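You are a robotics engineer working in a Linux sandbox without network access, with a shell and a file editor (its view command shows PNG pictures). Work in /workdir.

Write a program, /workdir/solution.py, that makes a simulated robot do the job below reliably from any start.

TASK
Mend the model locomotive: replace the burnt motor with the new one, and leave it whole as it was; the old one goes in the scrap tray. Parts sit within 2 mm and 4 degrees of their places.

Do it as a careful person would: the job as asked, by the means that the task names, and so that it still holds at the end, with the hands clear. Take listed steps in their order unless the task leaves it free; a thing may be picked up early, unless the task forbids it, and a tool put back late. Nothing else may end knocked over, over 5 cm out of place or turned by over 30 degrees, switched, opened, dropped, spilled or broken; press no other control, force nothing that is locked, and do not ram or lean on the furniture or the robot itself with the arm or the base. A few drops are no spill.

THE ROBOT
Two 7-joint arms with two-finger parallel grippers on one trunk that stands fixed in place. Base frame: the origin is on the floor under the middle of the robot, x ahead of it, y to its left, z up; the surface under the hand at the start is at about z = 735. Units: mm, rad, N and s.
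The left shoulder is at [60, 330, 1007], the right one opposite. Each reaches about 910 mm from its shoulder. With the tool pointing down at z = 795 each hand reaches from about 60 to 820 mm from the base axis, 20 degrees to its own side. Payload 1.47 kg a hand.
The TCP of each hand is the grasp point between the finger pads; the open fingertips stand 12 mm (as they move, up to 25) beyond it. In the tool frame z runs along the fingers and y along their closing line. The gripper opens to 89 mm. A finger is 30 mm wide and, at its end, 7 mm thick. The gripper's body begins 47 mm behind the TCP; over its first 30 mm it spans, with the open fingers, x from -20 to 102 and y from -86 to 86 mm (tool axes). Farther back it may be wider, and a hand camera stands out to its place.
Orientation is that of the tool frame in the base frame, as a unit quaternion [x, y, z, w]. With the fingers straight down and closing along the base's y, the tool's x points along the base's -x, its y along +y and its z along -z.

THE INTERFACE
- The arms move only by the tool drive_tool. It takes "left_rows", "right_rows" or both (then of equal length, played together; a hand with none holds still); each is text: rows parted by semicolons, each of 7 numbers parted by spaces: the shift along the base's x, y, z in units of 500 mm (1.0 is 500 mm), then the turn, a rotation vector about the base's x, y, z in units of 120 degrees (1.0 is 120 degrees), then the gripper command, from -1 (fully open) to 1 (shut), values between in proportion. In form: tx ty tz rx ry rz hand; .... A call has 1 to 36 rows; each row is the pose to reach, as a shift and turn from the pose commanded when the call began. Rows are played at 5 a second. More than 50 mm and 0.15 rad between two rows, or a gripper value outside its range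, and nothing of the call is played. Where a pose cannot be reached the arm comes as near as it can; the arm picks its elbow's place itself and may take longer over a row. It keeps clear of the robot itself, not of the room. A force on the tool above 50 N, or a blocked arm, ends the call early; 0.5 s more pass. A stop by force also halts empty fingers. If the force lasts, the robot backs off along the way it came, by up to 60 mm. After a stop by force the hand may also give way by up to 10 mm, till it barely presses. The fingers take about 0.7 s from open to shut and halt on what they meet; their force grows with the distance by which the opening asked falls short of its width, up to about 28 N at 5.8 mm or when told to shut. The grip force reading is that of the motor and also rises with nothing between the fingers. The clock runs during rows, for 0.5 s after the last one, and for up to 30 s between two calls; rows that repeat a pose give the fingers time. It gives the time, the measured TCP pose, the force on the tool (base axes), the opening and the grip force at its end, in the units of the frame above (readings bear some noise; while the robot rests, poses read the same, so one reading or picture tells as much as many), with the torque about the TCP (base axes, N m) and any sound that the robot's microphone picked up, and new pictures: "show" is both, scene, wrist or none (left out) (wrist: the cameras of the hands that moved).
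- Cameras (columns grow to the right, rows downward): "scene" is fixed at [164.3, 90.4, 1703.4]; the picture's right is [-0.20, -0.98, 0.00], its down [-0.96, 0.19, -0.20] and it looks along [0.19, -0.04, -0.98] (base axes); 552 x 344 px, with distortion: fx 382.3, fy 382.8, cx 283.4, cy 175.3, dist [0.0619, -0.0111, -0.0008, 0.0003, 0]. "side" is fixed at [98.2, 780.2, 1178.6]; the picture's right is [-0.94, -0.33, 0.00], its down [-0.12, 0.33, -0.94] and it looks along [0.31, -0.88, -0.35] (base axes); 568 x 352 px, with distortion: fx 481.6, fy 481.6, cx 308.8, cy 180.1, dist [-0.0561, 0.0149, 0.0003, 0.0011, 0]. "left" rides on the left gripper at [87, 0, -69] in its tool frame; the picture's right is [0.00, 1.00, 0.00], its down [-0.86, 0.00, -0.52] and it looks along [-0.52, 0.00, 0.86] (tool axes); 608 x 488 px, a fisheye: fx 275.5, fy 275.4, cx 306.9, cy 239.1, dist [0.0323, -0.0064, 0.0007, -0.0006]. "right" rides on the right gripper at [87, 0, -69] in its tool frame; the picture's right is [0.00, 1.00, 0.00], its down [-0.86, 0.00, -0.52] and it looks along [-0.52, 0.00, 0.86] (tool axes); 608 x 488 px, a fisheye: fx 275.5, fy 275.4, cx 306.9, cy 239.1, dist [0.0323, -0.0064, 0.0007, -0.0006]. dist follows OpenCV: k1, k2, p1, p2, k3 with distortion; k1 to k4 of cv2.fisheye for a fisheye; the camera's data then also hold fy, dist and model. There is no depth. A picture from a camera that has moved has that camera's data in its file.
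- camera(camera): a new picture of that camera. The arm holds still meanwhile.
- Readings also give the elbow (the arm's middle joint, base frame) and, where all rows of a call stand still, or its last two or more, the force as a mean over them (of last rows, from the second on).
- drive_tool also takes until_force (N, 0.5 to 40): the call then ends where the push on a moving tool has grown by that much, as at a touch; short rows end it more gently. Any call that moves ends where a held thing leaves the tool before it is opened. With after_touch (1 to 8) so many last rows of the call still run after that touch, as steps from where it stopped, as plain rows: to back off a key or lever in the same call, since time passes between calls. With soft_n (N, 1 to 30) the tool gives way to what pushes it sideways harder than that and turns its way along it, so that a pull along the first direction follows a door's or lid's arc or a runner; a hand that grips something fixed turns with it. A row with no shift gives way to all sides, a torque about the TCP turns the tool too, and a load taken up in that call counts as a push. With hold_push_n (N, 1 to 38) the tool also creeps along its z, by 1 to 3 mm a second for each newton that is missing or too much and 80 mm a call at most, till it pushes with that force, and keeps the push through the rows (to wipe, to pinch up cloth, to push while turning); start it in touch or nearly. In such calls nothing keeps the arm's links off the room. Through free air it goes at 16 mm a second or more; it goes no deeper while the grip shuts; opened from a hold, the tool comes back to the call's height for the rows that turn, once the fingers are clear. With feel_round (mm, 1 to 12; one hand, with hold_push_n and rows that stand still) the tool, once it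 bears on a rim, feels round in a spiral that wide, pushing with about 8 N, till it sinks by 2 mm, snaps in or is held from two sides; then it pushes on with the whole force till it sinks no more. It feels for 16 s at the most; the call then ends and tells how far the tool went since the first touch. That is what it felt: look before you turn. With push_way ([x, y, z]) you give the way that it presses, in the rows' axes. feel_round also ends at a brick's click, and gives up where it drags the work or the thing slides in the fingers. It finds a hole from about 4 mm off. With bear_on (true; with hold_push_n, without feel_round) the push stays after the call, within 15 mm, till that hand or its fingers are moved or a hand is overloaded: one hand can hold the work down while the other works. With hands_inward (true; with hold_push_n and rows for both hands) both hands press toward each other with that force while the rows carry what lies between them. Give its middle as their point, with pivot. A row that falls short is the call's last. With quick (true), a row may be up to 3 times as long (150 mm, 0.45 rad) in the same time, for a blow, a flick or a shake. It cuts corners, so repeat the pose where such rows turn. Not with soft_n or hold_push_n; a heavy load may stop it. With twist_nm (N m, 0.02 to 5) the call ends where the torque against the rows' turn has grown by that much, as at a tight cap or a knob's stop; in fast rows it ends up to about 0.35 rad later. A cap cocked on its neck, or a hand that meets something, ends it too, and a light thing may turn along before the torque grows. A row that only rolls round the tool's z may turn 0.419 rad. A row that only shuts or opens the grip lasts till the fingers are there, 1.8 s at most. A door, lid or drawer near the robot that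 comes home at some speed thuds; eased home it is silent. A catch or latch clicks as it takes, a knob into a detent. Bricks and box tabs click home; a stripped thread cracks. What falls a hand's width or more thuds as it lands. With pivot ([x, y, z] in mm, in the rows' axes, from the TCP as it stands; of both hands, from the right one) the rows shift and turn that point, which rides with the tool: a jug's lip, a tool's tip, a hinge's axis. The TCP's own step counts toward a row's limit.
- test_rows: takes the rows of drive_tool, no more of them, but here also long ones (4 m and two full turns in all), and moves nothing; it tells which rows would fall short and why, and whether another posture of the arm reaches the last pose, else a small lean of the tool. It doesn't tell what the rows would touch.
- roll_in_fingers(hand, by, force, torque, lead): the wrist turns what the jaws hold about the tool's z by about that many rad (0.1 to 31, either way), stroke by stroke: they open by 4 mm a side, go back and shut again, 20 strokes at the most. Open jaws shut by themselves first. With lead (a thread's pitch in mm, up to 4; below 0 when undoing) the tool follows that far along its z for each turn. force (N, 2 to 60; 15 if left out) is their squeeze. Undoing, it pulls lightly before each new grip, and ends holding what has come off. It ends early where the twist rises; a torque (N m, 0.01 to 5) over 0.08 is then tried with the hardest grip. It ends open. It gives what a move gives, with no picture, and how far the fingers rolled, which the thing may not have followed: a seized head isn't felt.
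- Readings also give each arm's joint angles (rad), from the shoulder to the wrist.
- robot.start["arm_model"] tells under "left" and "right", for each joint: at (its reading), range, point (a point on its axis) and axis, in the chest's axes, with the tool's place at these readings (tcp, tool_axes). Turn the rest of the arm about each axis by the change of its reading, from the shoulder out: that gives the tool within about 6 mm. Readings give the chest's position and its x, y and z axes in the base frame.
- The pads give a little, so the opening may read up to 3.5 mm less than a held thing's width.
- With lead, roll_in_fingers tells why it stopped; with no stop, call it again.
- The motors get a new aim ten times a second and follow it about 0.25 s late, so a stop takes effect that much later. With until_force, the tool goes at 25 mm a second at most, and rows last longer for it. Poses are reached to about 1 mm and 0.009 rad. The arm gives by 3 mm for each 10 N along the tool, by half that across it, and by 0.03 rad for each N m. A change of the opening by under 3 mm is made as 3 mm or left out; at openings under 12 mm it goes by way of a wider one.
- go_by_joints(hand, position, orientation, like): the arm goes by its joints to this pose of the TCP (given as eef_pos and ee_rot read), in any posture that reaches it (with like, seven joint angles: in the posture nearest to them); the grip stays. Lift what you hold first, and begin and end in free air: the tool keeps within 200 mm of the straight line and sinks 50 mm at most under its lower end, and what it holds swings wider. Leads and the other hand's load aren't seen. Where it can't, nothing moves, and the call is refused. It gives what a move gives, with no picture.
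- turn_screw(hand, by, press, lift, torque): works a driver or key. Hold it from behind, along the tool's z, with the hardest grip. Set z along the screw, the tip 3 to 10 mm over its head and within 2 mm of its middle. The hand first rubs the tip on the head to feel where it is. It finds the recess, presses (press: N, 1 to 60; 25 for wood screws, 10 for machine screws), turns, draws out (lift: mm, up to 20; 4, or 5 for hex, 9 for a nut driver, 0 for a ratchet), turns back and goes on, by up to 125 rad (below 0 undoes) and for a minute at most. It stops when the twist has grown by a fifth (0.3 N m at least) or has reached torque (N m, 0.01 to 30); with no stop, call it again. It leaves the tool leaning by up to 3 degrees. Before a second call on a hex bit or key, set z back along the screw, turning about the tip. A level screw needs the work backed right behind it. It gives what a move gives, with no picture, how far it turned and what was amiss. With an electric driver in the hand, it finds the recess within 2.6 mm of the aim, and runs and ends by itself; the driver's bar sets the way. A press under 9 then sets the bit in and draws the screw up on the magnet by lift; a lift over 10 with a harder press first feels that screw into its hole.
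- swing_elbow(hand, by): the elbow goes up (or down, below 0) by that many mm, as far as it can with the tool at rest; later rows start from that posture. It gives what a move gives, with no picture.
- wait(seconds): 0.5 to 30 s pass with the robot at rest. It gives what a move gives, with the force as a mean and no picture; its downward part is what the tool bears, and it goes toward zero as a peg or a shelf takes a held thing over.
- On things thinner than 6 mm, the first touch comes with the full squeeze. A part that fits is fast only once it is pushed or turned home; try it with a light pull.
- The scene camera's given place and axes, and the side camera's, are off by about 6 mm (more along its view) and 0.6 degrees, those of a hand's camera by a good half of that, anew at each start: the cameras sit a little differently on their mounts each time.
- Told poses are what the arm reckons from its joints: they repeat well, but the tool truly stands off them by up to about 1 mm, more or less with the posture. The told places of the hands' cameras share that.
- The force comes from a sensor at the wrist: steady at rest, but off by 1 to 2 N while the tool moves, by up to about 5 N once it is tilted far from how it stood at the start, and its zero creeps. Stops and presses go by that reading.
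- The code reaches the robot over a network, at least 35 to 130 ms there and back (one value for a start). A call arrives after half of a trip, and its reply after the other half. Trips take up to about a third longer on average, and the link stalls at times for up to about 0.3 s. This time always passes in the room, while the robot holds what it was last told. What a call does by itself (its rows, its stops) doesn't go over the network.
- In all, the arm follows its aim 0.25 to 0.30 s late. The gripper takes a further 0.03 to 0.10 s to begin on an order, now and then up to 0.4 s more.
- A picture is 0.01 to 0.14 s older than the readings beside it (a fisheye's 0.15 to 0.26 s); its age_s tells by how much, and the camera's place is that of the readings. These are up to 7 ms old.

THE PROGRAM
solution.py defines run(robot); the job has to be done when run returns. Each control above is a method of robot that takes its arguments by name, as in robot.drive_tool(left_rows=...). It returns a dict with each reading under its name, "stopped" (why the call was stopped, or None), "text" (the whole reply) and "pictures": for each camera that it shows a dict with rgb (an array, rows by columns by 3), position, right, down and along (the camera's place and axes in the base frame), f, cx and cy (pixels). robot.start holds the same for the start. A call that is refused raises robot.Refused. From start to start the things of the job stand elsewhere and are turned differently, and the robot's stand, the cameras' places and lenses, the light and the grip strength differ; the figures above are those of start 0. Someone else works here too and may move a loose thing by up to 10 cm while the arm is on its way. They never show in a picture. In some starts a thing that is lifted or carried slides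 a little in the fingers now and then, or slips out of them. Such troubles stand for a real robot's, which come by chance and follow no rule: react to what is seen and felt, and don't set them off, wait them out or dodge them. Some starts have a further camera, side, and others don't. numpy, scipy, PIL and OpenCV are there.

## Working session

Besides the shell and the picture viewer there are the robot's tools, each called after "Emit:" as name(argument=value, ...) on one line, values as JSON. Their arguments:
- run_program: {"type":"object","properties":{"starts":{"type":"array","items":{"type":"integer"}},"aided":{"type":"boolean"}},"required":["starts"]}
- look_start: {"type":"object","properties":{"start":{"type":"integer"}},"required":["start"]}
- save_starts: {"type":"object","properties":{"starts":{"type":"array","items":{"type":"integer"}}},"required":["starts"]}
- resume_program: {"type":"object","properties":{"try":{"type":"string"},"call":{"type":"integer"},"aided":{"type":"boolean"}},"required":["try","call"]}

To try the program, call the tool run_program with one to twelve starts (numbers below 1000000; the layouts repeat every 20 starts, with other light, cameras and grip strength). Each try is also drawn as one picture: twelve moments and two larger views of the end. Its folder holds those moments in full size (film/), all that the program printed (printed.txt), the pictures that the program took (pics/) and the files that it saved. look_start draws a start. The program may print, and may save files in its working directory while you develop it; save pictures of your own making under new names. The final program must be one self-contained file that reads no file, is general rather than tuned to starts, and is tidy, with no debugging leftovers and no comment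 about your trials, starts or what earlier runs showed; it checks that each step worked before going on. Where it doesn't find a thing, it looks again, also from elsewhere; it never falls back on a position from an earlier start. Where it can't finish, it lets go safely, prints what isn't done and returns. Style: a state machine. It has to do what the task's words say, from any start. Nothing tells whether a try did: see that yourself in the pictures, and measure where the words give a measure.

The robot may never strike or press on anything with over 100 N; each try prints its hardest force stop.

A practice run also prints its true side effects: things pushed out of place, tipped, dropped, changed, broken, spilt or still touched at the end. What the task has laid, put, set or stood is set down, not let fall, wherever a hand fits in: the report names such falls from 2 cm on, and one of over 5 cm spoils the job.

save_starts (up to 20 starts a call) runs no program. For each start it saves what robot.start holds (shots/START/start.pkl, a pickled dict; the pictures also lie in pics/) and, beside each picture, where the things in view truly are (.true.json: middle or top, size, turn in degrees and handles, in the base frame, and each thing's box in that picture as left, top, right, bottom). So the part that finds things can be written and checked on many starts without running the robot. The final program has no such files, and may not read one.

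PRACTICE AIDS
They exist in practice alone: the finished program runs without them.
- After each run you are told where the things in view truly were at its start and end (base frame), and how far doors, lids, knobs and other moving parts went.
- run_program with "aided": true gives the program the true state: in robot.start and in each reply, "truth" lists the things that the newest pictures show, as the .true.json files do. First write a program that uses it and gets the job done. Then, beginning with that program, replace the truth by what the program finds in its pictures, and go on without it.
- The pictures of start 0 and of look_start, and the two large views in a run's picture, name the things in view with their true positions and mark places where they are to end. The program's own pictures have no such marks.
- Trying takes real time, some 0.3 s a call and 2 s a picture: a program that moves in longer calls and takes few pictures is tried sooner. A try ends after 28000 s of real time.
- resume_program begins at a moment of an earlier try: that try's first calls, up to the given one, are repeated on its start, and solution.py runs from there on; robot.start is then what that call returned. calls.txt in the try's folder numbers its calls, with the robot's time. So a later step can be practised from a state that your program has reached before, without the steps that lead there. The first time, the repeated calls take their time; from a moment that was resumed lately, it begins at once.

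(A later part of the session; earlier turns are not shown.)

```bash
cd /workdir && cat src/b_vision.py src/c_hand.py
```

```text
# ------------------------------------------------------------------------------------------ vision

# Ranges of log(R / G), log(B / G) and log(G), each taken relative to the cream board.
COLOURS = {
    'orange': ((0.42, 0.88), (-0.6, -0.03), (-2.0, 0.3)),
    'red': ((0.72, 2.0), (-0.1, 0.25), (-3.0, -0.6)),
    'green': ((-2.0, -0.17), (-0.8, 0.1), (-2.0, 0.3)),
    'blue': ((-1.0, -0.1), (0.4, 2.0), (-2.0, 0.3)),
    'gold': ((-0.02, 0.4), (-2.0, -0.36), (-1.5, 1.0)),
    'grey': ((-0.2, 0.02), (0.085, 0.3), (-0.75, 1.0)),
    'slate': ((-0.2, 0.03), (0.06, 0.3), (-3.0, -0.35)),
    'brown': ((0.05, 0.4), (-0.5, 0.13), (-3.0, -0.65)),
}
COLOUR_SOFTNESS = (0.06, 0.05, 0.2)


def sample(image, pixels):
    pixels = pixels.astype(np.float32)
    return cv2.remap(image, pixels[..., 0], pixels[..., 1], cv2.INTER_CUBIC)


def camera_frame(picture):
    frame = pose(*picture['position'])
    frame[:3, :3] = Rotation.from_matrix(np.c_[picture['right'], picture['down'], picture['along']]).as_matrix()
    return frame


class View:
    """A picture with its camera. mount corrects the camera's told frame, in the camera's own axes."""

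    def __init__(self, picture, told, mount, blockers, board_points):
        self.lens, self.told, self.blockers = picture, told, blockers
        self.camera = told @ pose(*mount)
        self.image = cv2.GaussianBlur(np.asarray(picture['rgb'], np.float32), (0, 0), 0.6)
        self.tones = self.tones_against_board(board_points)

    def project(self, points, camera=None):
        x, y, z = np.moveaxis(carried(inv(self.camera if camera is None else camera), points), -1, 0)
        k = self.lens.get('dist', np.zeros(5))
        if self.lens.get('model') == 'fisheye':
            radius = np.hypot(x, y) + 1e-9
            angle = np.arctan2(radius, z)
            scale = angle * np.polyval([k[3], k[2], k[1], k[0], 1], angle ** 2) / radius
            u, v = x * scale, y * scale
        else:
            x, y = x / z.clip(min=1), y / z.clip(min=1)
            square = x * x + y * y
            scale = np.polyval([k[4], k[1], k[0], 1], square.clip(max=2))
            u = x * scale + 2 * k[2] * x * y + k[3] * (square + 2 * x * x)
            v = y * scale + 2 * k[3] * x * y + k[2] * (square + 2 * y * y)
        return np.stack([self.lens['cx'] + self.lens['f'] * u,
                         self.lens['cy'] + self.lens.get('fy', self.lens['f']) * v], -1)

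    def shows(self, points, bodies=()):
        """Which of the points are in the picture, and hidden by neither the hand nor the bodies."""
        rows, columns = self.image.shape[:2]
        pixels = self.project(points)
        inside = (pixels > 4).all(1) & (pixels < (columns - 5, rows - 5)).all(1)
        if self.lens.get('model') == 'fisheye':
            inside &= (norm(pixels - (columns / 2, rows / 2), axis=1) < columns / 2 - 6) & (pixels[:, 1] < 0.84 * rows)
        return inside & ~hidden(self.camera[:3, 3], points, [*self.blockers, *bodies])

    def tones_against_board(self, board_points):
        seen = board_points[self.shows(board_points)]
        colours = sample(self.image, self.project(seen)[None])[0] if len(seen) > 50 else self.image.reshape(-1, 3)
        bright = colours[colours[:, 1] >= np.percentile(colours[:, 1], 30)]
        middle = np.median(bright[:, 1]) + 8
        board = middle * np.median((bright + 8) / (bright[:, 1:2] + 8), axis=0)
        red, green, blue = np.moveaxis(np.log((self.image + 8) / board), -1, 0)
        return np.dstack([red - green, blue - green, green]).astype(np.float32)

    def likeness(self, colour, points):
        """From 0 to 1, how well a grid of points has this colour."""
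        tones, ranges = sample(self.tones, self.project(points)), np.array(COLOURS[colour])
        depth = np.minimum(tones - ranges[:, 0], ranges[:, 1] - tones) / COLOUR_SOFTNESS
        return (0.5 + depth.min(-1)).clip(0, 1).astype(np.float32)

    def contrasts(self, points, tangents, reach):
        """The contrast across edges, every quarter pixel up to reach pixels to either side."""
        pixels = self.project(points)
        along = self.project(points + 0.5 * tangents) - pixels
        along /= norm(along, axis=1, keepdims=True) + 1e-9
        normals = along[:, ::-1] * (1, -1)
        across = np.arange(-reach - 0.5, reach + 0.51, 0.25)[:, None] * normals[:, None]
        strips = sum(sample(self.image, (pixels + slide * along)[:, None] + across) for slide in (-1.5, 0, 1.5)) / 3
        return pixels, normals, norm(strips[:, 4:] - strips[:, :-4], axis=2)


def spot(view, shape, centre, radius, floor):
    """The level frame near centre where the shape's colours match the picture best, and the score."""
    cell = 1.0 if radius < 40 else 2.0
    size = norm(shape.hull[:2, 1]) + 10
    kernel_x, kernel_y = np.meshgrid(*[np.arange(-int(size / cell), int(size / cell) + 1) * cell] * 2)
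    names = sorted(set(shape.colours_from_above(kernel_x, kernel_y).ravel()) - {''})
    steps = np.arange(-radius - size, radius + size, cell)
    x, y = np.meshgrid(centre[0] + steps, centre[1] + steps)
    maps = {name: view.likeness(name, np.dstack([x, y, 0 * x + floor + shape.level_of(name)])) for name in names}
    near = np.hypot(x - centre[0], y - centre[1]) <= radius
    best = (-np.inf, None)
    for yaw in np.arange(-90, 90, 5.0):
        cos, sin = np.cos(np.radians(yaw)), np.sin(np.radians(yaw))
        colours = shape.colours_from_above(cos * kernel_x + sin * kernel_y, cos * kernel_y - sin * kernel_x)
        distance = cv2.distanceTransform((colours == '').astype(np.uint8), cv2.DIST_L2, 3) * cell
        halo = (distance > 2) & (distance < 9)
        score = near * 1.0
        for name in names:
            kernel = (colours == name) / (colours == name).sum() - halo / halo.sum()
            score *= cv2.filter2D(maps[name], -1, kernel.astype(np.float32)).clip(min=0) ** (1 / len(names))
        at = np.unravel_index(score.argmax(), score.shape)
        if score[at] > best[0]:
            best = (score[at], pose(x[at], y[at], floor, yaw))
    return best[1], best[0]


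class Fit:
    """A shape's frame, refined from a guess until its edges lie on those of the picture.

    slack says how far the guess may be off, in x, y, z, yaw, pitch and roll of the shape's own axes.
    support is the share of the edges in view that the picture bears out.
    """

    def __init__(self, view, shape, guess, slack, bodies=()):
        self.view, self.shape, self.guess, self.bodies = view, shape, guess, bodies
        self.slack, self.change, self.support = np.array(slack, float), np.zeros(6), 0.0
        if not self.choose_points():
            return
        for axes, share in (((0, 1, 3), 1), ((0, 2, 4), 1), ((0, 1, 3), 0.4)):
            self.search(axes, share)
        if not self.choose_points():
            return
        for reach in (3, 2, 1.5, 1.5):
            self.refine(reach)
        borne_out = (self.weights > 0.2) & (abs(self.misses(self.change)) < 1)
        lengthwise = abs(self.tangents[:, 0]) > 0.7
        self.support = min(borne_out[group].sum() / max(group.sum(), 8) for group in (lengthwise, ~lengthwise))

    @property
    def frame(self):
        return self.guess @ pose(*self.change)

    def choose_points(self):
        points, tangents = carried(self.frame, self.shape.points), self.shape.tangents @ self.frame[:3, :3].T
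        rays = points - self.view.camera[:3, 3]
        seen = self.view.shows(points, [*self.bodies, (self.frame, self.shape.boxes)])
        seen &= abs((rays * tangents).sum(1)) < 0.93 * norm(rays, axis=1)
        self.points, self.tangents = self.shape.points[seen], self.shape.tangents[seen]
        return seen.sum() >= 20

    def measure(self, reach):
        self.pixels, self.normals, contrasts = self.view.contrasts(
            carried(self.frame, self.points), self.tangents @ self.frame[:3, :3].T, reach)
        return contrasts

    def misses(self, change):
        pixels = self.view.project(carried(self.guess @ pose(*change), self.points))
        return ((pixels - self.pixels) * self.normals).sum(1)

    def slopes(self):
        here = self.misses(self.change)
        return np.array([self.misses(self.change + 0.1 * axis) - here for axis in np.eye(6)]).T / 0.1

    def search(self, axes, share):
        """Try a grid of changes along three axes, and keep the one that meets most contrast."""
        axes = list(axes)
        self.measure(1)
        slopes, spans = self.slopes()[:, axes], self.slack[axes] * share
        sweeps = np.percentile(abs(slopes), 90, axis=0) * spans
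        counts = np.round(sweeps / 0.8).clip(0, 14).astype(int)
        grid = np.array(list(itertools.product(*[np.arange(-n, n + 1) / max(n, 1) for n in counts])))
        reach = int((abs(slopes) @ spans).max()) + 2
        contrasts = self.measure(reach)
        merit = contrasts / (contrasts + 12)
        merit = maximum_filter1d(merit, max(1, int(2 * (sweeps / counts.clip(min=1)).max())), axis=1)
        columns = np.rint(((grid * spans) @ slopes.T + reach) * 4).astype(np.int32)
        scores = merit[np.arange(len(merit)), columns].mean(1)
        changes = self.change[axes] + grid * spans
        self.change[axes] = changes[(scores - 0.01 * ((changes / self.slack[axes]) ** 2).sum(1)).argmax()]

    def refine(self, reach):
        """Pair each point with the edge next to it in the picture, and solve for the frame."""
        contrasts = self.measure(reach)
        offsets = np.arange(-reach, reach + 0.01, 0.25)[1:-1]
        before, middle, after = contrasts[:, :-2], contrasts[:, 1:-1], contrasts[:, 2:]
        peaks = np.where((middle >= before) & (middle > after), middle, 0)
        chosen = np.arange(len(peaks)), (peaks * np.exp(-(offsets / reach) ** 2)).argmax(1)
        between = 0.125 * (before - after)[chosen] / (before - 2 * middle + after)[chosen].clip(max=-1e-6)
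        self.weights = np.where(peaks[chosen] > 4, (peaks[chosen] / 25).clip(max=1), 0)
        self.pixels = self.pixels + (offsets[chosen[1]] + between.clip(-0.25, 0.25))[:, None] * self.normals
        stiffness = np.diag(4 / self.slack)
        for _ in range(3):
            misses = self.misses(self.change)
            trust = self.weights / np.hypot(1, misses / (0.25 * reach))
            self.change -= np.linalg.lstsq(np.r_[self.slopes() * trust[:, None], stiffness],
                                           np.r_[misses * trust, stiffness @ self.change], rcond=None)[0]


def calibrate(fits, frame):
    """The camera's mount, and the level frame at the given height, that explain all fits of one thing."""
    start = numbers(frame)

    def unpack(values):
        return values[:6], pose(*(start[:4] + (values[6], values[7], 0, values[8])))

    def residuals(values):
        mount, placed = unpack(values)
        parts = [values[:6] / (4, 4, 4, 0.5, 0.5, 0.5), values[9:] * 8]
        for fit, arm_error in zip(fits, values[9:].reshape(-1, 3)):
            pixels = fit.view.project(carried(placed, fit.points) + arm_error, fit.view.told @ pose(*mount))
            trust = fit.weights / np.hypot(1, fit.misses(fit.change) / 0.4)
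            parts.append(((pixels - fit.pixels) * fit.normals).sum(1) * trust)
        return np.concatenate(parts)

    return unpack(least_squares(residuals, np.zeros(9 + 3 * len(fits)), max_nfev=12).x)


# ------------------------------------------------------------------------------------------- hands

OPEN = 89.0
TOOL_TO_HAND = np.diag([-1.0, 1.0, -1.0, 1.0])
MIDDLE_YAW, YAW_RANGE = {'left': 145, 'right': -145}, 160


class Trouble(Exception):
    """A step did not work out."""


class Hand:
    """One arm. readings is the newest reply of the robot, and is shared by both hands."""

    def __init__(self, robot, side, readings):
        self.robot, self.side, self.readings, self.opening = robot, side, readings, OPEN

    @property
    def frame(self):
        tool = pose(*self.readings[self.side + '_eef_pos'])
        tool[:3, :3] = Rotation.from_quat(self.readings[self.side + '_ee_rot']).as_matrix()
        return tool @ TOOL_TO_HAND

    @property
    def force(self):
        return np.array(self.readings[self.side + '_wrist_force'], float)

    @property
    def width(self):
        return float(self.readings[self.side + '_gripper_width'])

    def heard(self, *sounds):
        lines = [line for line in self.readings['text'].splitlines() if line.startswith('heard')]
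        return any(sound in line for sound in sounds for line in lines)

    def unwound(self, frame):
        """A frame's numbers, with the yaw counted the way that this wrist can turn."""
        values, middle = numbers(frame), MIDDLE_YAW[self.side]
        values[3] = (values[3] - middle + 180) % 360 - 180 + middle
        return values

    def way(self, goal, step):
        """Frames from here to goal, at most step mm and 7.5 degrees apart."""
        first = self.unwound(self.frame)
        change = self.unwound(goal) - first
        count = max(1, int(np.ceil(max(norm(change[:3]) / step, abs(change[3:]).sum() / 7.5))))
        return [pose(*(first + change * k / count)) for k in range(1, count + 1)]

    def play(self, frames, opening=None, **options):
        """Run through the frames in one call. Tells whether an expected touch ended it."""
        if opening is not None:
            self.opening = opening
        here, rows = self.frame, []
        for frame in frames:
            turn = Rotation.from_matrix(frame[:3, :3] @ here[:3, :3].T).as_rotvec() / np.radians(120)
            values = np.r_[(frame - here)[:3, 3] / 500, turn, np.clip(1 - 2 * self.opening / OPEN, -1, 1)]
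            rows.append(' '.join('%.6f' % value for value in values))
        self.readings.update(self.robot.drive_tool(**{self.side + '_rows': ';'.join(rows)}, **options))
        stopped = self.readings['stopped']
        if stopped and 'until_force' not in options:
            raise Trouble('the %s hand was stopped: %s' % (self.side, stopped))
        return bool(stopped)

    def move(self, goal, opening=None, step=35, rest=0, **options):
        while len(rows := self.way(goal, step)) > 22:
            self.play(rows[:18], opening)
            if len(self.way(goal, step)) >= len(rows):
                raise Trouble('the %s hand does not move' % self.side)
        touched = self.play(rows + [goal] * rest, opening, **options)
        miss = numbers(inv(goal) @ self.frame)
        if not touched and (norm(miss[:3]) > 8 or norm(miss[3:]) > 4):
            raise Trouble('the %s hand cannot reach its pose' % self.side)
        return touched

    def shift(self, x=0.0, y=0.0, z=0.0):
        """A small step from the commanded pose; the force is read at rest after it."""
        self.play([pose(x, y, z) @ self.frame] * 3)

    def bear(self, idle, z):
        """A small step up or down that gives way to the sideways force, so that it goes straight."""
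        self.shift(*(0.3 * (self.force - idle)[:2]).clip(-1, 1), z)

    def unload(self, idle):
        """Give way to a push or pull until the force reads as it does when idle."""
        for _ in range(12):
            push = self.force[2] - idle[2]
            if abs(push) < 4:
                break
            self.bear(idle, np.clip(0.4 * push, -3.5, 3.5))

    def set_fingers(self, opening):
        self.play([self.frame] * 3, opening)

    def touch(self, depth, force=3.0, step=1.5):
        """Go down till something is met; tells whether that happened within depth."""
        rows = self.way(raised(self.frame, -depth), max(step, depth / 35))
        return self.play(rows, until_force=force)


class Terrain:
    """The height of whatever stands on the board, widened by a margin."""
    CELL, CELLS = 2.0, 500

    def __init__(self, chassis, bodies, margin):
        self.to_chassis, self.base = inv(chassis), chassis[2, 3]
        across = (np.arange(self.CELLS) - self.CELLS / 2) * self.CELL
        x, y = np.meshgrid(across, across, indexing='ij')
        leaflet = BOARD_LEVEL + ((LEAFLET_FOOT - y) * LEAFLET_SLOPE).clip(max=LEAFLET_HEIGHT)
        self.heights = np.where((y <= LEAFLET_FOOT) & (abs(x) < LEAFLET_HALF_WIDTH), leaflet, -1000).astype(np.float32)
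        for points in bodies:
            cells, levels = self.cells(points)
            np.maximum.at(self.heights, cells, levels)
        size = 2 * int(round(margin / self.CELL)) + 1
        self.heights = cv2.dilate(self.heights, cv2.getStructuringElement(cv2.MORPH_ELLIPSE, (size, size)))

    def cells(self, points):
        local = carried(self.to_chassis, points)
        index = np.rint(local[:, :2] / self.CELL + self.CELLS / 2).astype(int).clip(0, self.CELLS - 1)
        return (index[:, 0], index[:, 1]), local[:, 2]

    def overlap(self, points):
        """How far the points have to rise to be clear of everything; below 0, their room to spare."""
        cells, levels = self.cells(points)
        return (self.heights[cells] - levels).max()


def hand_skin(width):
    return np.vstack([box_skin(bounds, 5 if bounds[2, 0] < 20 else 10) for bounds in hand_boxes(width)])
```

```bash
cd /workdir && sed -n 1,330p src/d_job.py
```

```text
# ----------------------------------------------------------------------------------------- the job

TABLE_HEIGHT = 735.0
WORKSPACE = (450.0, 0.0)

# The board and the leaflet that stands on it, in the frame of the chassis (x to the robot's left,
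# y toward the robot).
BOARD_LEVEL, BOARD_THICKNESS = -25.0, 9.0
BOARD = box(-265, 265, -120, 200, BOARD_LEVEL, BOARD_LEVEL)
LEAFLET_FOOT, LEAFLET_SLOPE, LEAFLET_HEIGHT, LEAFLET_HALF_WIDTH = -118.0, 1.4, 280.0, 215.0
TRAY_FLOOR = 4.0

# How the left hand holds the chassis down: between the bogies, so that all wheels stay on the rails.
BRACE_AT, BRACE_LEAN, BRACE_OPENING, BRACE_FORCE = 43.0, 62.0, 31.5, 34.0

TRIES = 4

HOME, LAID, LOOSE, HELD, SCRAPPED = 'home', 'laid in', 'loose', 'held', 'scrapped'


@dataclasses.dataclass(eq=False)
class Thing:
    name: str
    shape: Shape
    frame: np.ndarray = None
    place: str = LOOSE
    seat: float = 0.0       # height over the deck at which it is home
    entry: float = 0.0      # how far above that it meets the rim of its socket
    catch: float = 0.0      # how far above that it rests till it is pressed; 0 if it is not pressed
    top: float = 0.0        # height of the face that it is pressed on
    width: float = 0.0      # between the fingers
    grip: float = 0.0       # height of the TCP over its foot
    two_way: bool = False   # whether it may go in either way round


class Job:
    """A state machine: each state is a method that returns the next state."""

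    def __init__(self, robot):
        self.robot, self.readings = robot, dict(robot.start)
        self.left, self.right = Hand(robot, 'left', self.readings), Hand(robot, 'right', self.readings)
        self.bracket = inv(self.right.frame) @ camera_frame(robot.start['pictures']['right'])
        self.mount = np.zeros(6)
        self.chassis = Thing('chassis', chassis_shape())
        self.tray = Thing('scrap tray', tray_shape())
        self.shell = Thing('shell', shell_shape(), place=HOME, seat=0, entry=9, catch=1, top=42.8, width=36.6, grip=39)
        self.decoder = Thing('decoder', decoder_shape(), place=HOME, seat=14, entry=5.1, catch=1, top=18, width=19.6,
                             grip=36.5)
        self.weight = Thing('weight', weight_shape(), place=HOME, seat=0, entry=4.8, top=23, width=20.8, grip=34)
        motor = dict(seat=-4, entry=5.8, catch=2, top=20, width=16, grip=32, two_way=True)
        self.burnt = Thing('burnt motor', motor_shape('brown', 'brown'), place=HOME, **motor)
        self.new = Thing('new motor', motor_shape('grey', 'gold'), **motor)
        self.parts = [self.burnt, self.new, self.weight, self.decoder, self.shell]
        self.part = self.goal = self.in_hand = None
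        self.setbacks = collections.Counter()

    def run(self):
        state = self.find_locomotive
        while state:
            try:
                state = state()
            except (Trouble, self.robot.Refused) as trouble:
                print('%s: %s' % (state.__name__, trouble))
                state = self.recover

    # ------------------------------------------------------------------------------------- states

    def find_locomotive(self):
        """Find the locomotive roughly, and make the left hand ready beside it."""
        deck = TABLE_HEIGHT + BOARD_THICKNESS - BOARD_LEVEL
        around = pose(*WORKSPACE, deck, 90)
        for view in itertools.chain([self.look()], self.overviews(around)):
            frame, score = spot(view, self.shell.shape, WORKSPACE, 320, deck)
            if score > 0.45:
                self.place_chassis(facing(frame, around))
                self.park_left()
                return self.measure_locomotive
        raise Trouble('the locomotive is not in sight')

    def measure_locomotive(self):
        """Look at it from all sides and touch its roof: that gives its frame and the camera's mount."""
        whole = Shape(self.shell.shape.solids, [*self.shell.shape.edges, *rectangle(-98.6, 98.6, 18.5, 0)])
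        fits = []
        for yaw, ahead, height in ((-90, 25, 125), (-90, 40, 80), (180, 10, 85), (90, 55, 90), (0, 20, 125), (0, 10, 78)):
            guess = self.chassis.frame
            view = self.look(guess @ pose(yaw=yaw) @ pose(ahead, 0, height), OPEN)
            if not fits:
                guess = facing(spot(view, self.shell.shape, guess[:2, 3], 38, guess[2, 3])[0], guess)
            fit = Fit(view, whole, guess, (9, 9, 7, 3, 1.5, 1) if len(fits) < 4 else (4, 4, 3, 1, 1, 1))
            if fit.support > 0.45:
                fits.append(fit)
                self.mount, frame = calibrate(fits, guess)
                self.place_chassis(frame)
        if len(fits) < 5:
            raise Trouble('the locomotive could not be measured')
        gap = self.feel_top(self.shell, 12)
        self.right.move(raised(self.right.frame, 20))
        self.mount, frame = calibrate(fits, raised(self.chassis.frame, gap))
        self.place_chassis(frame)
        return self.survey

    def survey(self):
        """Find the tray and the new motor, so that they are known to be in the way."""
        missing = [self.tray, self.new]
        for view in self.overviews(self.chassis.frame):
            for thing in list(missing):
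                frame, score = spot(view, thing.shape, self.chassis.frame[:2, 3], 340, self.board_height)
                if score > 0.3:
                    thing.frame = frame
                    missing.remove(thing)
            if not missing:
                return self.choose
        raise Trouble('not in sight: ' + ', '.join(thing.name for thing in missing))

    def choose(self):
        """Decide which part is moved next, and where to."""
        if self.setbacks[self.part] > TRIES:
            return self.withdraw
        if self.burnt.place == HOME:
            self.part = [part for part in self.parts if part.place == HOME][-1]
            self.goal = SCRAPPED if self.part is self.burnt else LOOSE
        elif self.burnt.place != SCRAPPED:
            self.part, self.goal = self.burnt, SCRAPPED
        else:
            waiting = [part for part in self.parts[1:] if part.place != HOME]
            if not waiting:
                return self.inspect
            self.part, self.goal = waiting[0], HOME
        return self.locate

    def locate(self):
        """Measure the part from close by, right before it is gripped."""
        part = self.part
        if part.place in (HOME, LAID):
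            if not self.check_seat(part):
                raise Trouble('the %s is not in its seat' % part.name)
        else:
            self.find(part)
        return self.grip

    def grip(self):
        part, hand = self.part, self.right
        goal, opening = self.grip_for(part)
        self.travel(raised(goal, part.frame[2, 3] + part.shape.height + finger_reach(opening) + 5 - goal[2, 3]), opening)
        hand.move(raised(goal, hand.frame[2, 3] - goal[2, 3]), rest=1)
        if hand.move(goal, step=4, rest=1, until_force=5):
            raise Trouble('the fingers met something beside the %s' % part.name)
        hand.set_fingers(0)
        if abs(hand.width - part.width + 1) > 2.6:
            raise Trouble('the fingers did not close on the %s' % part.name)
        x, _, z, yaw, pitch, _ = numbers(inv(hand.frame) @ part.frame)
        self.in_hand = pose(x, 0, z, 180 * round(yaw / 180), pitch)
        if part.place in (HOME, LAID) and part.catch:
            return self.pull_off
        part.place = HELD
        return self.carry

    def pull_off(self):
        """Pull the part out of its catch while the left hand holds the chassis down."""
        part, hand = self.part, self.right
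        start, idle = hand.frame[2, 3], hand.force
        self.brace()
        for _ in range(30):
            hand.shift(z=1.0)
            pull, rise = idle[2] - hand.force[2], hand.frame[2, 3] - start
            if hand.heard('pop') or (rise > part.catch + 2 and pull < 2):
                part.place = HELD
                break
            if pull > 38 or rise > 9:
                break
        if part.place != HELD:
            hand.unload(idle)
        self.park_left()
        if part.place != HELD:
            raise Trouble('the %s did not come off' % part.name)
        return self.carry

    def carry(self):
        """Take the part to just above where it is to go, and see how it sits in the fingers."""
        part = self.part
        if self.goal == HOME:
            self.travel(self.seat_of(part) @ inv(self.in_hand))
            return self.lay_in
        if self.goal == SCRAPPED:
            self.find(self.tray)
            self.target = self.place_in_tray()
        else:
            self.target = self.free_place(part)
        self.travel(self.target @ inv(self.in_hand))
        return self.set_down

    def set_down(self):
        part, hand = self.part, self.right
        self.check_hold()
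        goal = self.target @ inv(self.in_hand)
        hand.move(raised(goal, hand.frame[2, 3] - goal[2, 3]))
        if hand.move(raised(goal, 4), step=5, until_force=4):
            hand.move(raised(hand.frame, 15))
            raise Trouble('something lies where the %s is to go' % part.name)
        if not hand.touch(14, 2.5, 1):
            raise Trouble('nothing is under the %s' % part.name)
        self.let_go()
        self.find(part)
        if self.goal == SCRAPPED and part.place != SCRAPPED:
            return self.locate
        return self.choose

    def lay_in(self):
        """Lower the part into its socket with little force, giving way to the socket's bevels."""
        part, hand = self.part, self.right
        self.check_hold()
        home = self.seat_of(part) @ inv(self.in_hand)
        hand.move(raised(home, hand.frame[2, 3] - home[2, 3]), rest=1)
        hand.move(raised(home, part.entry + 2.5), step=5, rest=2, until_force=4)
        for x, y in ((0, 0), (1.2, 0), (-1.2, 0), (0, 1.2), (0, -1.2), (2.4, 0), (-2.4, 0)):
            aim = home @ pose(x, y)
            hand.move(raised(aim, part.entry + 2), rest=2)
            if self.sink(aim, (part.entry + part.catch) / 2 + 0.3):
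                self.let_go()
                part.place = LAID
                return self.press
            hand.shift(z=3)
        raise Trouble('the %s does not go into its socket' % part.name)

    def press(self):
        """Press the part home with the shut fingertips, and feel that it has gone down."""
        part, hand = self.part, self.right
        if not self.check_seat(part):
            raise Trouble('the %s is not in its socket' % part.name)
        gap = self.feel_top(part, 6)
        for least in (14, 40):
            if part.catch and gap < part.catch + 2.2 and (least < 40 or gap > 0.5):
                self.push_home(part, least)
                gap = self.feel_top(part, 5)
        hand.move(raised(hand.frame, 10))
        if gap > 0.6:
            raise Trouble('the %s stands %.1f mm too high' % (part.name, gap))
        part.place = HOME
        return self.choose

    def inspect(self):
        """See that the locomotive is whole and the burnt motor is in the tray."""
        if not self.check_seat(self.shell):
            raise Trouble('the shell is not in its seat')
        self.find(self.tray)
        self.find(self.burnt)
        return self.withdraw if self.burnt.place == SCRAPPED else self.choose

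    def withdraw(self):
        """Lift the hands clear, and say how the job stands."""
        try:
            self.free_hands()
            self.right.move(raised(self.right.frame, 80))
        except (Trouble, self.robot.Refused) as trouble:
            print('The hands may not be clear: %s' % trouble)
        undone = ['the %s is not in place' % part.name for part in self.parts[1:] if part.place != HOME]
        if self.burnt.place != SCRAPPED:
            undone.append('the burnt motor is not in the scrap tray')
        print('Not done: ' + '; '.join(undone) if undone else 'The locomotive is mended.')

    def recover(self):
        """After a step that failed: try it again from a safe state, or give up with empty hands."""
        part, hand = self.part, self.right
        self.setbacks[part] += 1
        if self.setbacks[part] > TRIES + 2 or (part is None and self.setbacks[part] > TRIES):
            return self.withdraw
        if part is None:
            self.free_hands()
            return self.find_locomotive
        if part.place == HELD and hand.width > part.width - 8:
            if self.setbacks[part] > TRIES:
                self.goal = LOOSE
            return self.carry
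        if part.place == HELD:
            part.frame, part.place = hand.frame @ self.in_hand, LOOSE
            part.frame = levelled(raised(part.frame, self.board_height - part.frame[2, 3]))
        if part.place == LAID:
            self.goal = LOOSE
        self.free_hands()
        return self.withdraw if self.setbacks[part] > TRIES else self.locate

    # ------------------------------------------------------------------------------------ knowing

    @property
    def board_height(self):
        return self.chassis.frame[2, 3] + BOARD_LEVEL

    def place_chassis(self, frame):
        self.chassis.frame = frame
        for part in self.parts:
            if part.place == HOME:
                part.frame = self.seat_of(part)

    def seat_of(self, part):
        return raised(self.chassis.frame, part.seat)

    def others(self, *but):
        things = [self.chassis, self.tray, *self.parts]
        return [thing for thing in things if thing not in but and thing.frame is not None and thing.place != HELD]

    def bodies(self, *but):
        bodies = [(thing.frame, thing.shape.boxes) for thing in self.others(*but)]
        if self.part and self.part.place == HELD and self.part not in but:
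            bodies.append((self.right.frame @ self.in_hand, self.part.shape.boxes))
        return bodies

    def terrain(self, margin, *but):
        return Terrain(self.chassis.frame, [carried(t.frame, t.shape.skin) for t in self.others(*but)], margin)

    # ------------------------------------------------------------------------------------ looking

    def board_points(self):
        around = pose(*WORKSPACE, TABLE_HEIGHT - BOARD_LEVEL, 90) if self.chassis.frame is None else self.chassis.frame
        return carried(around, box_skin(BOARD, 12))

    def look(self, goal=None, opening=None):
        """The right hand's view once it has come to rest, where it stands or as near goal as is safe."""
        hand = self.right
        if goal is not None:
            self.travel(goal, opening)
        hand.play([hand.frame] * 4, show='wrist')
        fingers = hand_boxes(hand.width)[3:] + [[-3, 3], [-1.5, 1.5], [-3, 0]]
        return View(self.readings['pictures']['right'], hand.frame @ self.bracket, self.mount,
                    [(hand.frame, fingers)], self.board_points())

    def overviews(self, around):
        """Views of the whole board, one after the other."""
        for x, y in ((-50, 20), (70, 70), (-150, 90)):
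```

```bash
cd /workdir && sed -n 331,800p src/d_job.py; cat src/dbg.py
```

```text
            goal = around @ pose(x, y, 230)
            if self.chassis.frame is None:
                self.right.move(goal)
            yield self.look(None if self.chassis.frame is None else goal)
        picture = self.robot.camera(camera='scene')['pictures']['scene']
        yield View(picture, camera_frame(picture), np.zeros(6), [], self.board_points())

    def check_seat(self, part):
        """Measure the chassis and the part on it; tells whether the part sits in its socket."""
        for ahead, height in ((12, 0), (35, 25)):
            above = self.chassis.frame @ pose(ahead, 0, max(part.seat + part.shape.height, 25) + 33 + height)
            view = self.look(above, OPEN)
            fit = Fit(view, part.shape, self.seat_of(part), (5, 3, 1.5, 2, 1, 1), self.bodies(part))
            if part is self.shell and part.place == HOME and fit.support > 0.45:
                self.place_chassis(levelled(raised(fit.frame, self.chassis.frame[2, 3] - fit.frame[2, 3])))
                return True
            part.frame = fit.frame
            self.measure_chassis(view)
            off = numbers(inv(self.seat_of(part)) @ fit.frame)
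            if part is self.burnt or (fit.support > 0.35 and abs(off[:2]).max() < 1.8 and off[2] < 3.5):
                return True
        return False

    def measure_chassis(self, view):
        fit = Fit(view, self.chassis.shape, self.chassis.frame, (5, 3, 0.4, 1.5, 0.3, 0.3), self.bodies(self.chassis))
        if fit.support > 0.5:
            self.place_chassis(levelled(raised(fit.frame, self.chassis.frame[2, 3] - fit.frame[2, 3])))

    def check_hold(self):
        """See that the part is still in the fingers, and take note if it has slid in them."""
        view = self.look()
        fit = Fit(view, self.part.shape, self.right.frame @ self.in_hand, (8, 1, 8, 0.7, 10, 0.7))
        if fit.support > 0.5 and (norm(fit.change[:3]) > 2.5 or abs(fit.change[4]) > 2.5):
            self.in_hand = self.in_hand @ pose(*(fit.change * (1, 0, 1, 0, 1, 0)))

    def floor_under(self, thing, position):
        if thing is not self.tray and self.tray.frame is not None:
            if (abs(carried(inv(self.tray.frame), position)[:2]) < self.tray.shape.hull[:2, 1]).all():
                return self.board_height + TRAY_FLOOR
        return self.board_height

    def find(self, thing):
        """Measure a loose thing from close by. If it is not where it was, search the board for it."""
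        def places():
            yield thing.frame
            for view in self.overviews(self.chassis.frame):
                frame, score = spot(view, thing.shape, self.chassis.frame[:2, 3], 340, self.board_height)
                if score > 0.2:
                    yield facing(frame, thing.frame)

        for thing.frame in places():
            for _ in range(3):
                guess = thing.frame
                view = self.look(*self.viewpoint(thing))
                frame, score = spot(view, thing.shape, guess[:2, 3], 38, self.floor_under(thing, guess[:3, 3]))
                fit = Fit(view, thing.shape, facing(frame, guess), (7, 7, 0.7, 8, 0.7, 0.7), self.bodies(thing))
                if score < 0.2 or fit.support < (0.2 if thing is self.burnt else 0.4):
                    break
                thing.frame = levelled(raised(fit.frame, frame[2, 3] - fit.frame[2, 3]))
                moved = numbers(inv(guess) @ thing.frame)
                if norm(moved[:2]) < 15 and abs(moved[3]) < 15:
                    if thing is self.burnt:
                        thing.place = SCRAPPED if frame[2, 3] > self.board_height + 1 else LOOSE
                    return
        raise Trouble('the %s is not to be found' % thing.name)

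    def viewpoint(self, thing):
        holding = self.part.place == HELD
        if thing is self.tray:
            above = pose(*thing.frame[:3, 3], numbers(self.chassis.frame)[3]) @ pose(45, 0, 75)
        else:
            above = levelled(self.grip_for(thing)[0]) @ pose(10, 0, thing.shape.height + 33 - thing.grip)
        return above, None if holding else OPEN

    # ----------------------------------------------------------------------------------- planning

    def grip_for(self, part):
        """The hand frame and opening that take the part by its middle with most room for the fingers."""
        if part.place != LOOSE:
            return part.frame @ pose(z=part.grip), part.width + 12
        terrain, options = self.terrain(2, part), []
        for turn, (spare, higher) in itertools.product((0, 180), ((14, 0), (8, 0), (8, 3))):
            goal = part.frame @ pose(0, 0, part.grip + higher, turn)
            yaw = self.right.unwound(goal)[3]
            if abs(yaw - MIDDLE_YAW['right']) <= YAW_RANGE:
                overlap = terrain.overlap(carried(goal, hand_skin(part.width + spare)))
                cost = 10 * max(overlap + 1, 0) + abs(yaw + 270) / 100 + (14 - spare + higher)
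                options.append((cost, goal, part.width + spare, turn))
        _, goal, opening, turn = min(options, key=lambda option: option[0])
        if part.two_way:
            part.frame = part.frame @ pose(yaw=turn)
        return goal, opening

    def free_place(self, part):
        """The nearest frame on the bare board that leaves room for the fingers around everything."""
        cover = np.vstack([box_skin(part.shape.hull, 8), carried(inv(self.in_hand), hand_skin(part.width + 14)[::3]),
                           carried(pose(z=part.grip), hand_skin(part.width + 14)[::3])])
        bodies = [carried(t.frame, t.shape.skin) for t in self.others()]
        bodies.append(carried(self.chassis.frame, box_skin(box(90, 265, -30, 30, BOARD_LEVEL, 0), 3)))
        if self.new.place == LOOSE and part is not self.new:
            bodies.append(carried(self.new.frame, box_skin(box(-20, 20, -28, 28, 0, 20), 3)))
        room = BOARD[:2] - part.shape.hull[:2] + (25, -25)
        places = list(itertools.product(np.arange(*room[0], 8), np.arange(*room[1], 5)))
        places.sort(key=lambda at: np.hypot(*at) + (50 if at[1] > 0 and part is self.shell else 0))
        for margin in (22, 14, 8):
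            terrain = Terrain(self.chassis.frame, bodies, margin)
            for x, y in places:
                frame = self.chassis.frame @ pose(x, y, BOARD_LEVEL)
                if terrain.overlap(carried(frame, cover)) < -1:
                    return frame
        raise Trouble('there is no room for the %s' % part.name)

    def place_in_tray(self):
        frames = [self.tray.frame @ pose(0, 0, TRAY_FLOOR, turn) for turn in (0, 180)]
        return min(frames, key=lambda frame: abs(self.right.unwound(frame @ inv(self.in_hand))[3] + 235))

    # ------------------------------------------------------------------------------------- moving

    def travel(self, goal, opening=None):
        """Go up, across and down to goal, or to above it, as low as hand and load keep clear of all."""
        hand, terrain = self.right, self.terrain(5)
        widths = {round(hand.width), round(hand.width if opening is None else opening)}
        body = np.vstack([hand_skin(width) for width in widths])
        floor = self.board_height + 6 - body[:, 2].min()
        if self.part and self.part.place == HELD:
            load = carried(self.in_hand, self.part.shape.skin)
            body, floor = np.vstack([body, load]), self.board_height + 12 - load[:, 2].min()
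        lows = [max(frame[2, 3] + terrain.overlap(carried(frame, body)) + 6, floor)
                for frame in [hand.frame, *hand.way(goal, 6)]]
        end = max(goal[2, 3], lows[-1])
        cruise = max(end, *lows)
        if hand.frame[2, 3] < cruise - 2:
            hand.move(raised(hand.frame, cruise - hand.frame[2, 3]), step=15)
        hand.move(raised(goal, cruise - goal[2, 3]), opening, step=25)
        if cruise > end + 2:
            hand.move(raised(goal, end - goal[2, 3]), step=15)

    def sink(self, aim, depth):
        """Lower the held part toward aim; tells whether it came to rest less than depth above it."""
        hand, idle, stalls = self.right, self.right.force, 0
        for _ in range(30):
            push, miss = hand.force - idle, (aim - hand.frame)[:3, 3]
            if push[2] > 1.5 and -miss[2] < depth:
                hand.shift(z=0.25 * push[2])
                return True
            stalls += push[2] > 5
            if stalls > 3:
                break
            sideways = 0.25 * push[:2] if norm(push) > 1 else 0.5 * miss[:2]
            hand.shift(*sideways.clip(-0.8, 0.8), -0.8 if push[2] <= 5 else 0)
        return False

    def let_go(self):
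        part, hand = self.part, self.right
        part.frame, part.place = levelled(hand.frame @ self.in_hand), LOOSE
        hand.set_fingers(hand.width + 11)
        hand.move(raised(hand.frame, part.shape.height + 8), step=12)

    def gap_over(self, part):
        """How far the shut fingertips stand above the part's top as it is when home."""
        return self.right.frame[2, 3] - finger_reach(0) - self.seat_of(part)[2, 3] - part.top

    def feel_top(self, part, margin):
        """Touch the part's top with the shut fingertips; tells how far it stands above home."""
        hand, above = self.right, self.seat_of(part) @ pose(z=part.top + finger_reach(0) + margin)
        if hand.opening:
            hand.move(raised(above, 8), 0, step=12, rest=4)
        hand.move(above, rest=2)
        idle = hand.force[2]
        if not hand.touch(2 * margin + 3, 2.5, 1):
            raise Trouble('the top of the %s is not felt' % part.name)
        for _ in range(4):
            if hand.force[2] - idle < 2:
                hand.shift(z=-0.6)
        return self.gap_over(part)

    def push_home(self, part, least):
        """Push on until the part snaps in or, if it is of the silent kind, bears that force at home."""
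        hand = self.right
        idle = hand.force - (0, 0, 2.5)
        for _ in range(40):
            hand.bear(idle, -1.0)
            push = hand.force[2] - idle[2]
            if hand.heard('snap', 'click') or push > 41 or (part.two_way and push > least and self.gap_over(part) < 0.4):
                break
        hand.bear(idle, -0.7)
        hand.unload(idle)

    def brace_frame(self, x, z):
        """The left hand's frame, leaning along the chassis, with its fingers' lowest corners at x, z."""
        return self.chassis.frame @ pose(x, 0, z, 0, BRACE_LEAN) @ pose(-15, 0, finger_reach(BRACE_OPENING))

    def brace(self):
        """Hold the chassis down on its rails: the left fingers bear on the deck on both sides of the hood."""
        hand = self.left
        hand.move(self.brace_frame(130, 25), BRACE_OPENING + 13, rest=1)
        if hand.move(self.brace_frame(BRACE_AT, 5), step=10, rest=1, until_force=5):
            raise Trouble('the left hand met something on the chassis')
        idle = hand.force
        hand.set_fingers(BRACE_OPENING)
        for _ in range(2):
            hand.bear(idle, 0)
        if not hand.touch(10):
            raise Trouble('the left hand does not feel the deck')
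        hand.play([hand.frame] * 10, hold_push_n=BRACE_FORCE, push_way=[0, 0, -1])
        if hand.force[2] - idle[2] < 0.7 * BRACE_FORCE:
            raise Trouble('the left hand does not bear on the deck')

    def park_left(self):
        hand, goal = self.left, self.brace_frame(300, 130)
        if hand.frame[2, 3] < goal[2, 3] - 60:
            hand.unload(np.zeros(3))
            hand.move(raised(hand.frame, 6), BRACE_OPENING + 13, step=3)
            hand.move(self.brace_frame(130, 30), step=20)
        hand.move(goal, BRACE_OPENING + 13)

    def free_hands(self):
        """Let go of whatever the right hand grips, and take both hands off the work."""
        hand = self.right
        if hand.opening == 0 and hand.width > 3:
            hand.set_fingers(min(OPEN, hand.width + 11))
        if self.chassis.frame is not None:
            self.park_left()
        hand.move(raised(hand.frame, 35), step=12)


def facing(frame, like):
    """The frame, or the same turned end for end, whichever points more as like does."""
    return frame if frame[:3, 0] @ like[:3, 0] >= 0 else frame @ pose(yaw=180)


def run(robot):
    Job(robot).run()


# ======== development hooks ========
import pickle as _pk, time as _tm
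np.set_printoptions(precision=1, suppress=True, linewidth=250)
_log = open('log.txt', 'w'); _J = {}
def _p(*a): print(*a, file=_log, flush=True)
_play = Hand.play
def _dplay(self, frames, opening=None, **o):
    try: return _play(self, frames, opening, **o)
    finally:
        r = self.readings; _J['n'] = _J.get('n', 0) + 1
        _p('    %d %s n%d' % (_J['n'], self.side[0], len(frames)), self.unwound(self.frame), 'e', numbers(inv(frames[-1]) @ self.frame), 'F', self.force, 'T', r[self.side + '_ft_torque'], 'w', self.width,
           'L%.1f' % r['left_wrist_force'][2], r['stopped'] or '', *[l for l in r['text'].splitlines() if l.startswith('heard')], *o)
Hand.play = _dplay
_fit = Fit.__init__
def _dfit(self, view, shape, guess, slack, bodies=()):
    _fit(self, view, shape, guess, slack, bodies)
    _p('  FIT v%s h%.0f' % (getattr(view, 'id', '?'), shape.height), numbers(self.frame), 'chg', self.change, 'sup %.2f' % self.support, 'slack', slack[0], slack[2])
Fit.__init__ = _dfit
_spot = spot
def spot(view, shape, centre, radius, floor):
    f, s = _spot(view, shape, centre, radius, floor); _p('  SPOT v%s h%.0f r%d' % (getattr(view, 'id', '?'), shape.height, radius), numbers(f)[:4], '%.2f' % s); return f, s
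_look = Job.look
def _dlook(self, *a):
    v = _look(self, *a); v.id = _J['v'] = _J.get('v', 0) + 1
    T = self.readings.get('truth')
    _pk.dump(dict(pic={k: x for k, x in v.lens.items() if k != 'rgb'}, png=cv2.imencode('.png', v.lens['rgb'])[1], hand=self.right.frame, told=v.told, mount=self.mount, w=self.right.width, truth=T, in_hand=self.in_hand, part=self.part and self.part.name,
                  things={t.name: (t.frame, t.place) for t in [self.chassis, self.tray, *self.parts]}), open('v%03d.pkl' % v.id, 'wb'))
    if T: _p('  TRUTH', *['%s%s y%s t%s' % (t['name'].split()[-1 if 'loco' in t['name'] or 'scrap' in t['name'] else 0], [int(c) for c in t['centre']], t.get('yaw'), t.get('tilt')) for t in T if 'centre' in t and 'size' in t and any(k in t['name'] for k in ('motor', 'shell', 'chassis', 'decoder', 'weight', 'tray'))])
    return v
Job.look = _dlook
def _wrap(name):
    f = getattr(Job, name)
    def g(self):
        _J['job'] = self; _p('STATE', name, self.part and self.part.name, 't=%s' % self.readings['clock'], 'mount', self.mount if name == 'survey' else '')
        try: return f(self)
        except Exception as e: _p('TROUBLE', name, e); raise
    g.__name__ = name; setattr(Job, name, g)
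for _n in 'find_locomotive measure_locomotive survey choose locate grip pull_off carry set_down lay_in press inspect withdraw recover'.split(): _wrap(_n)
```

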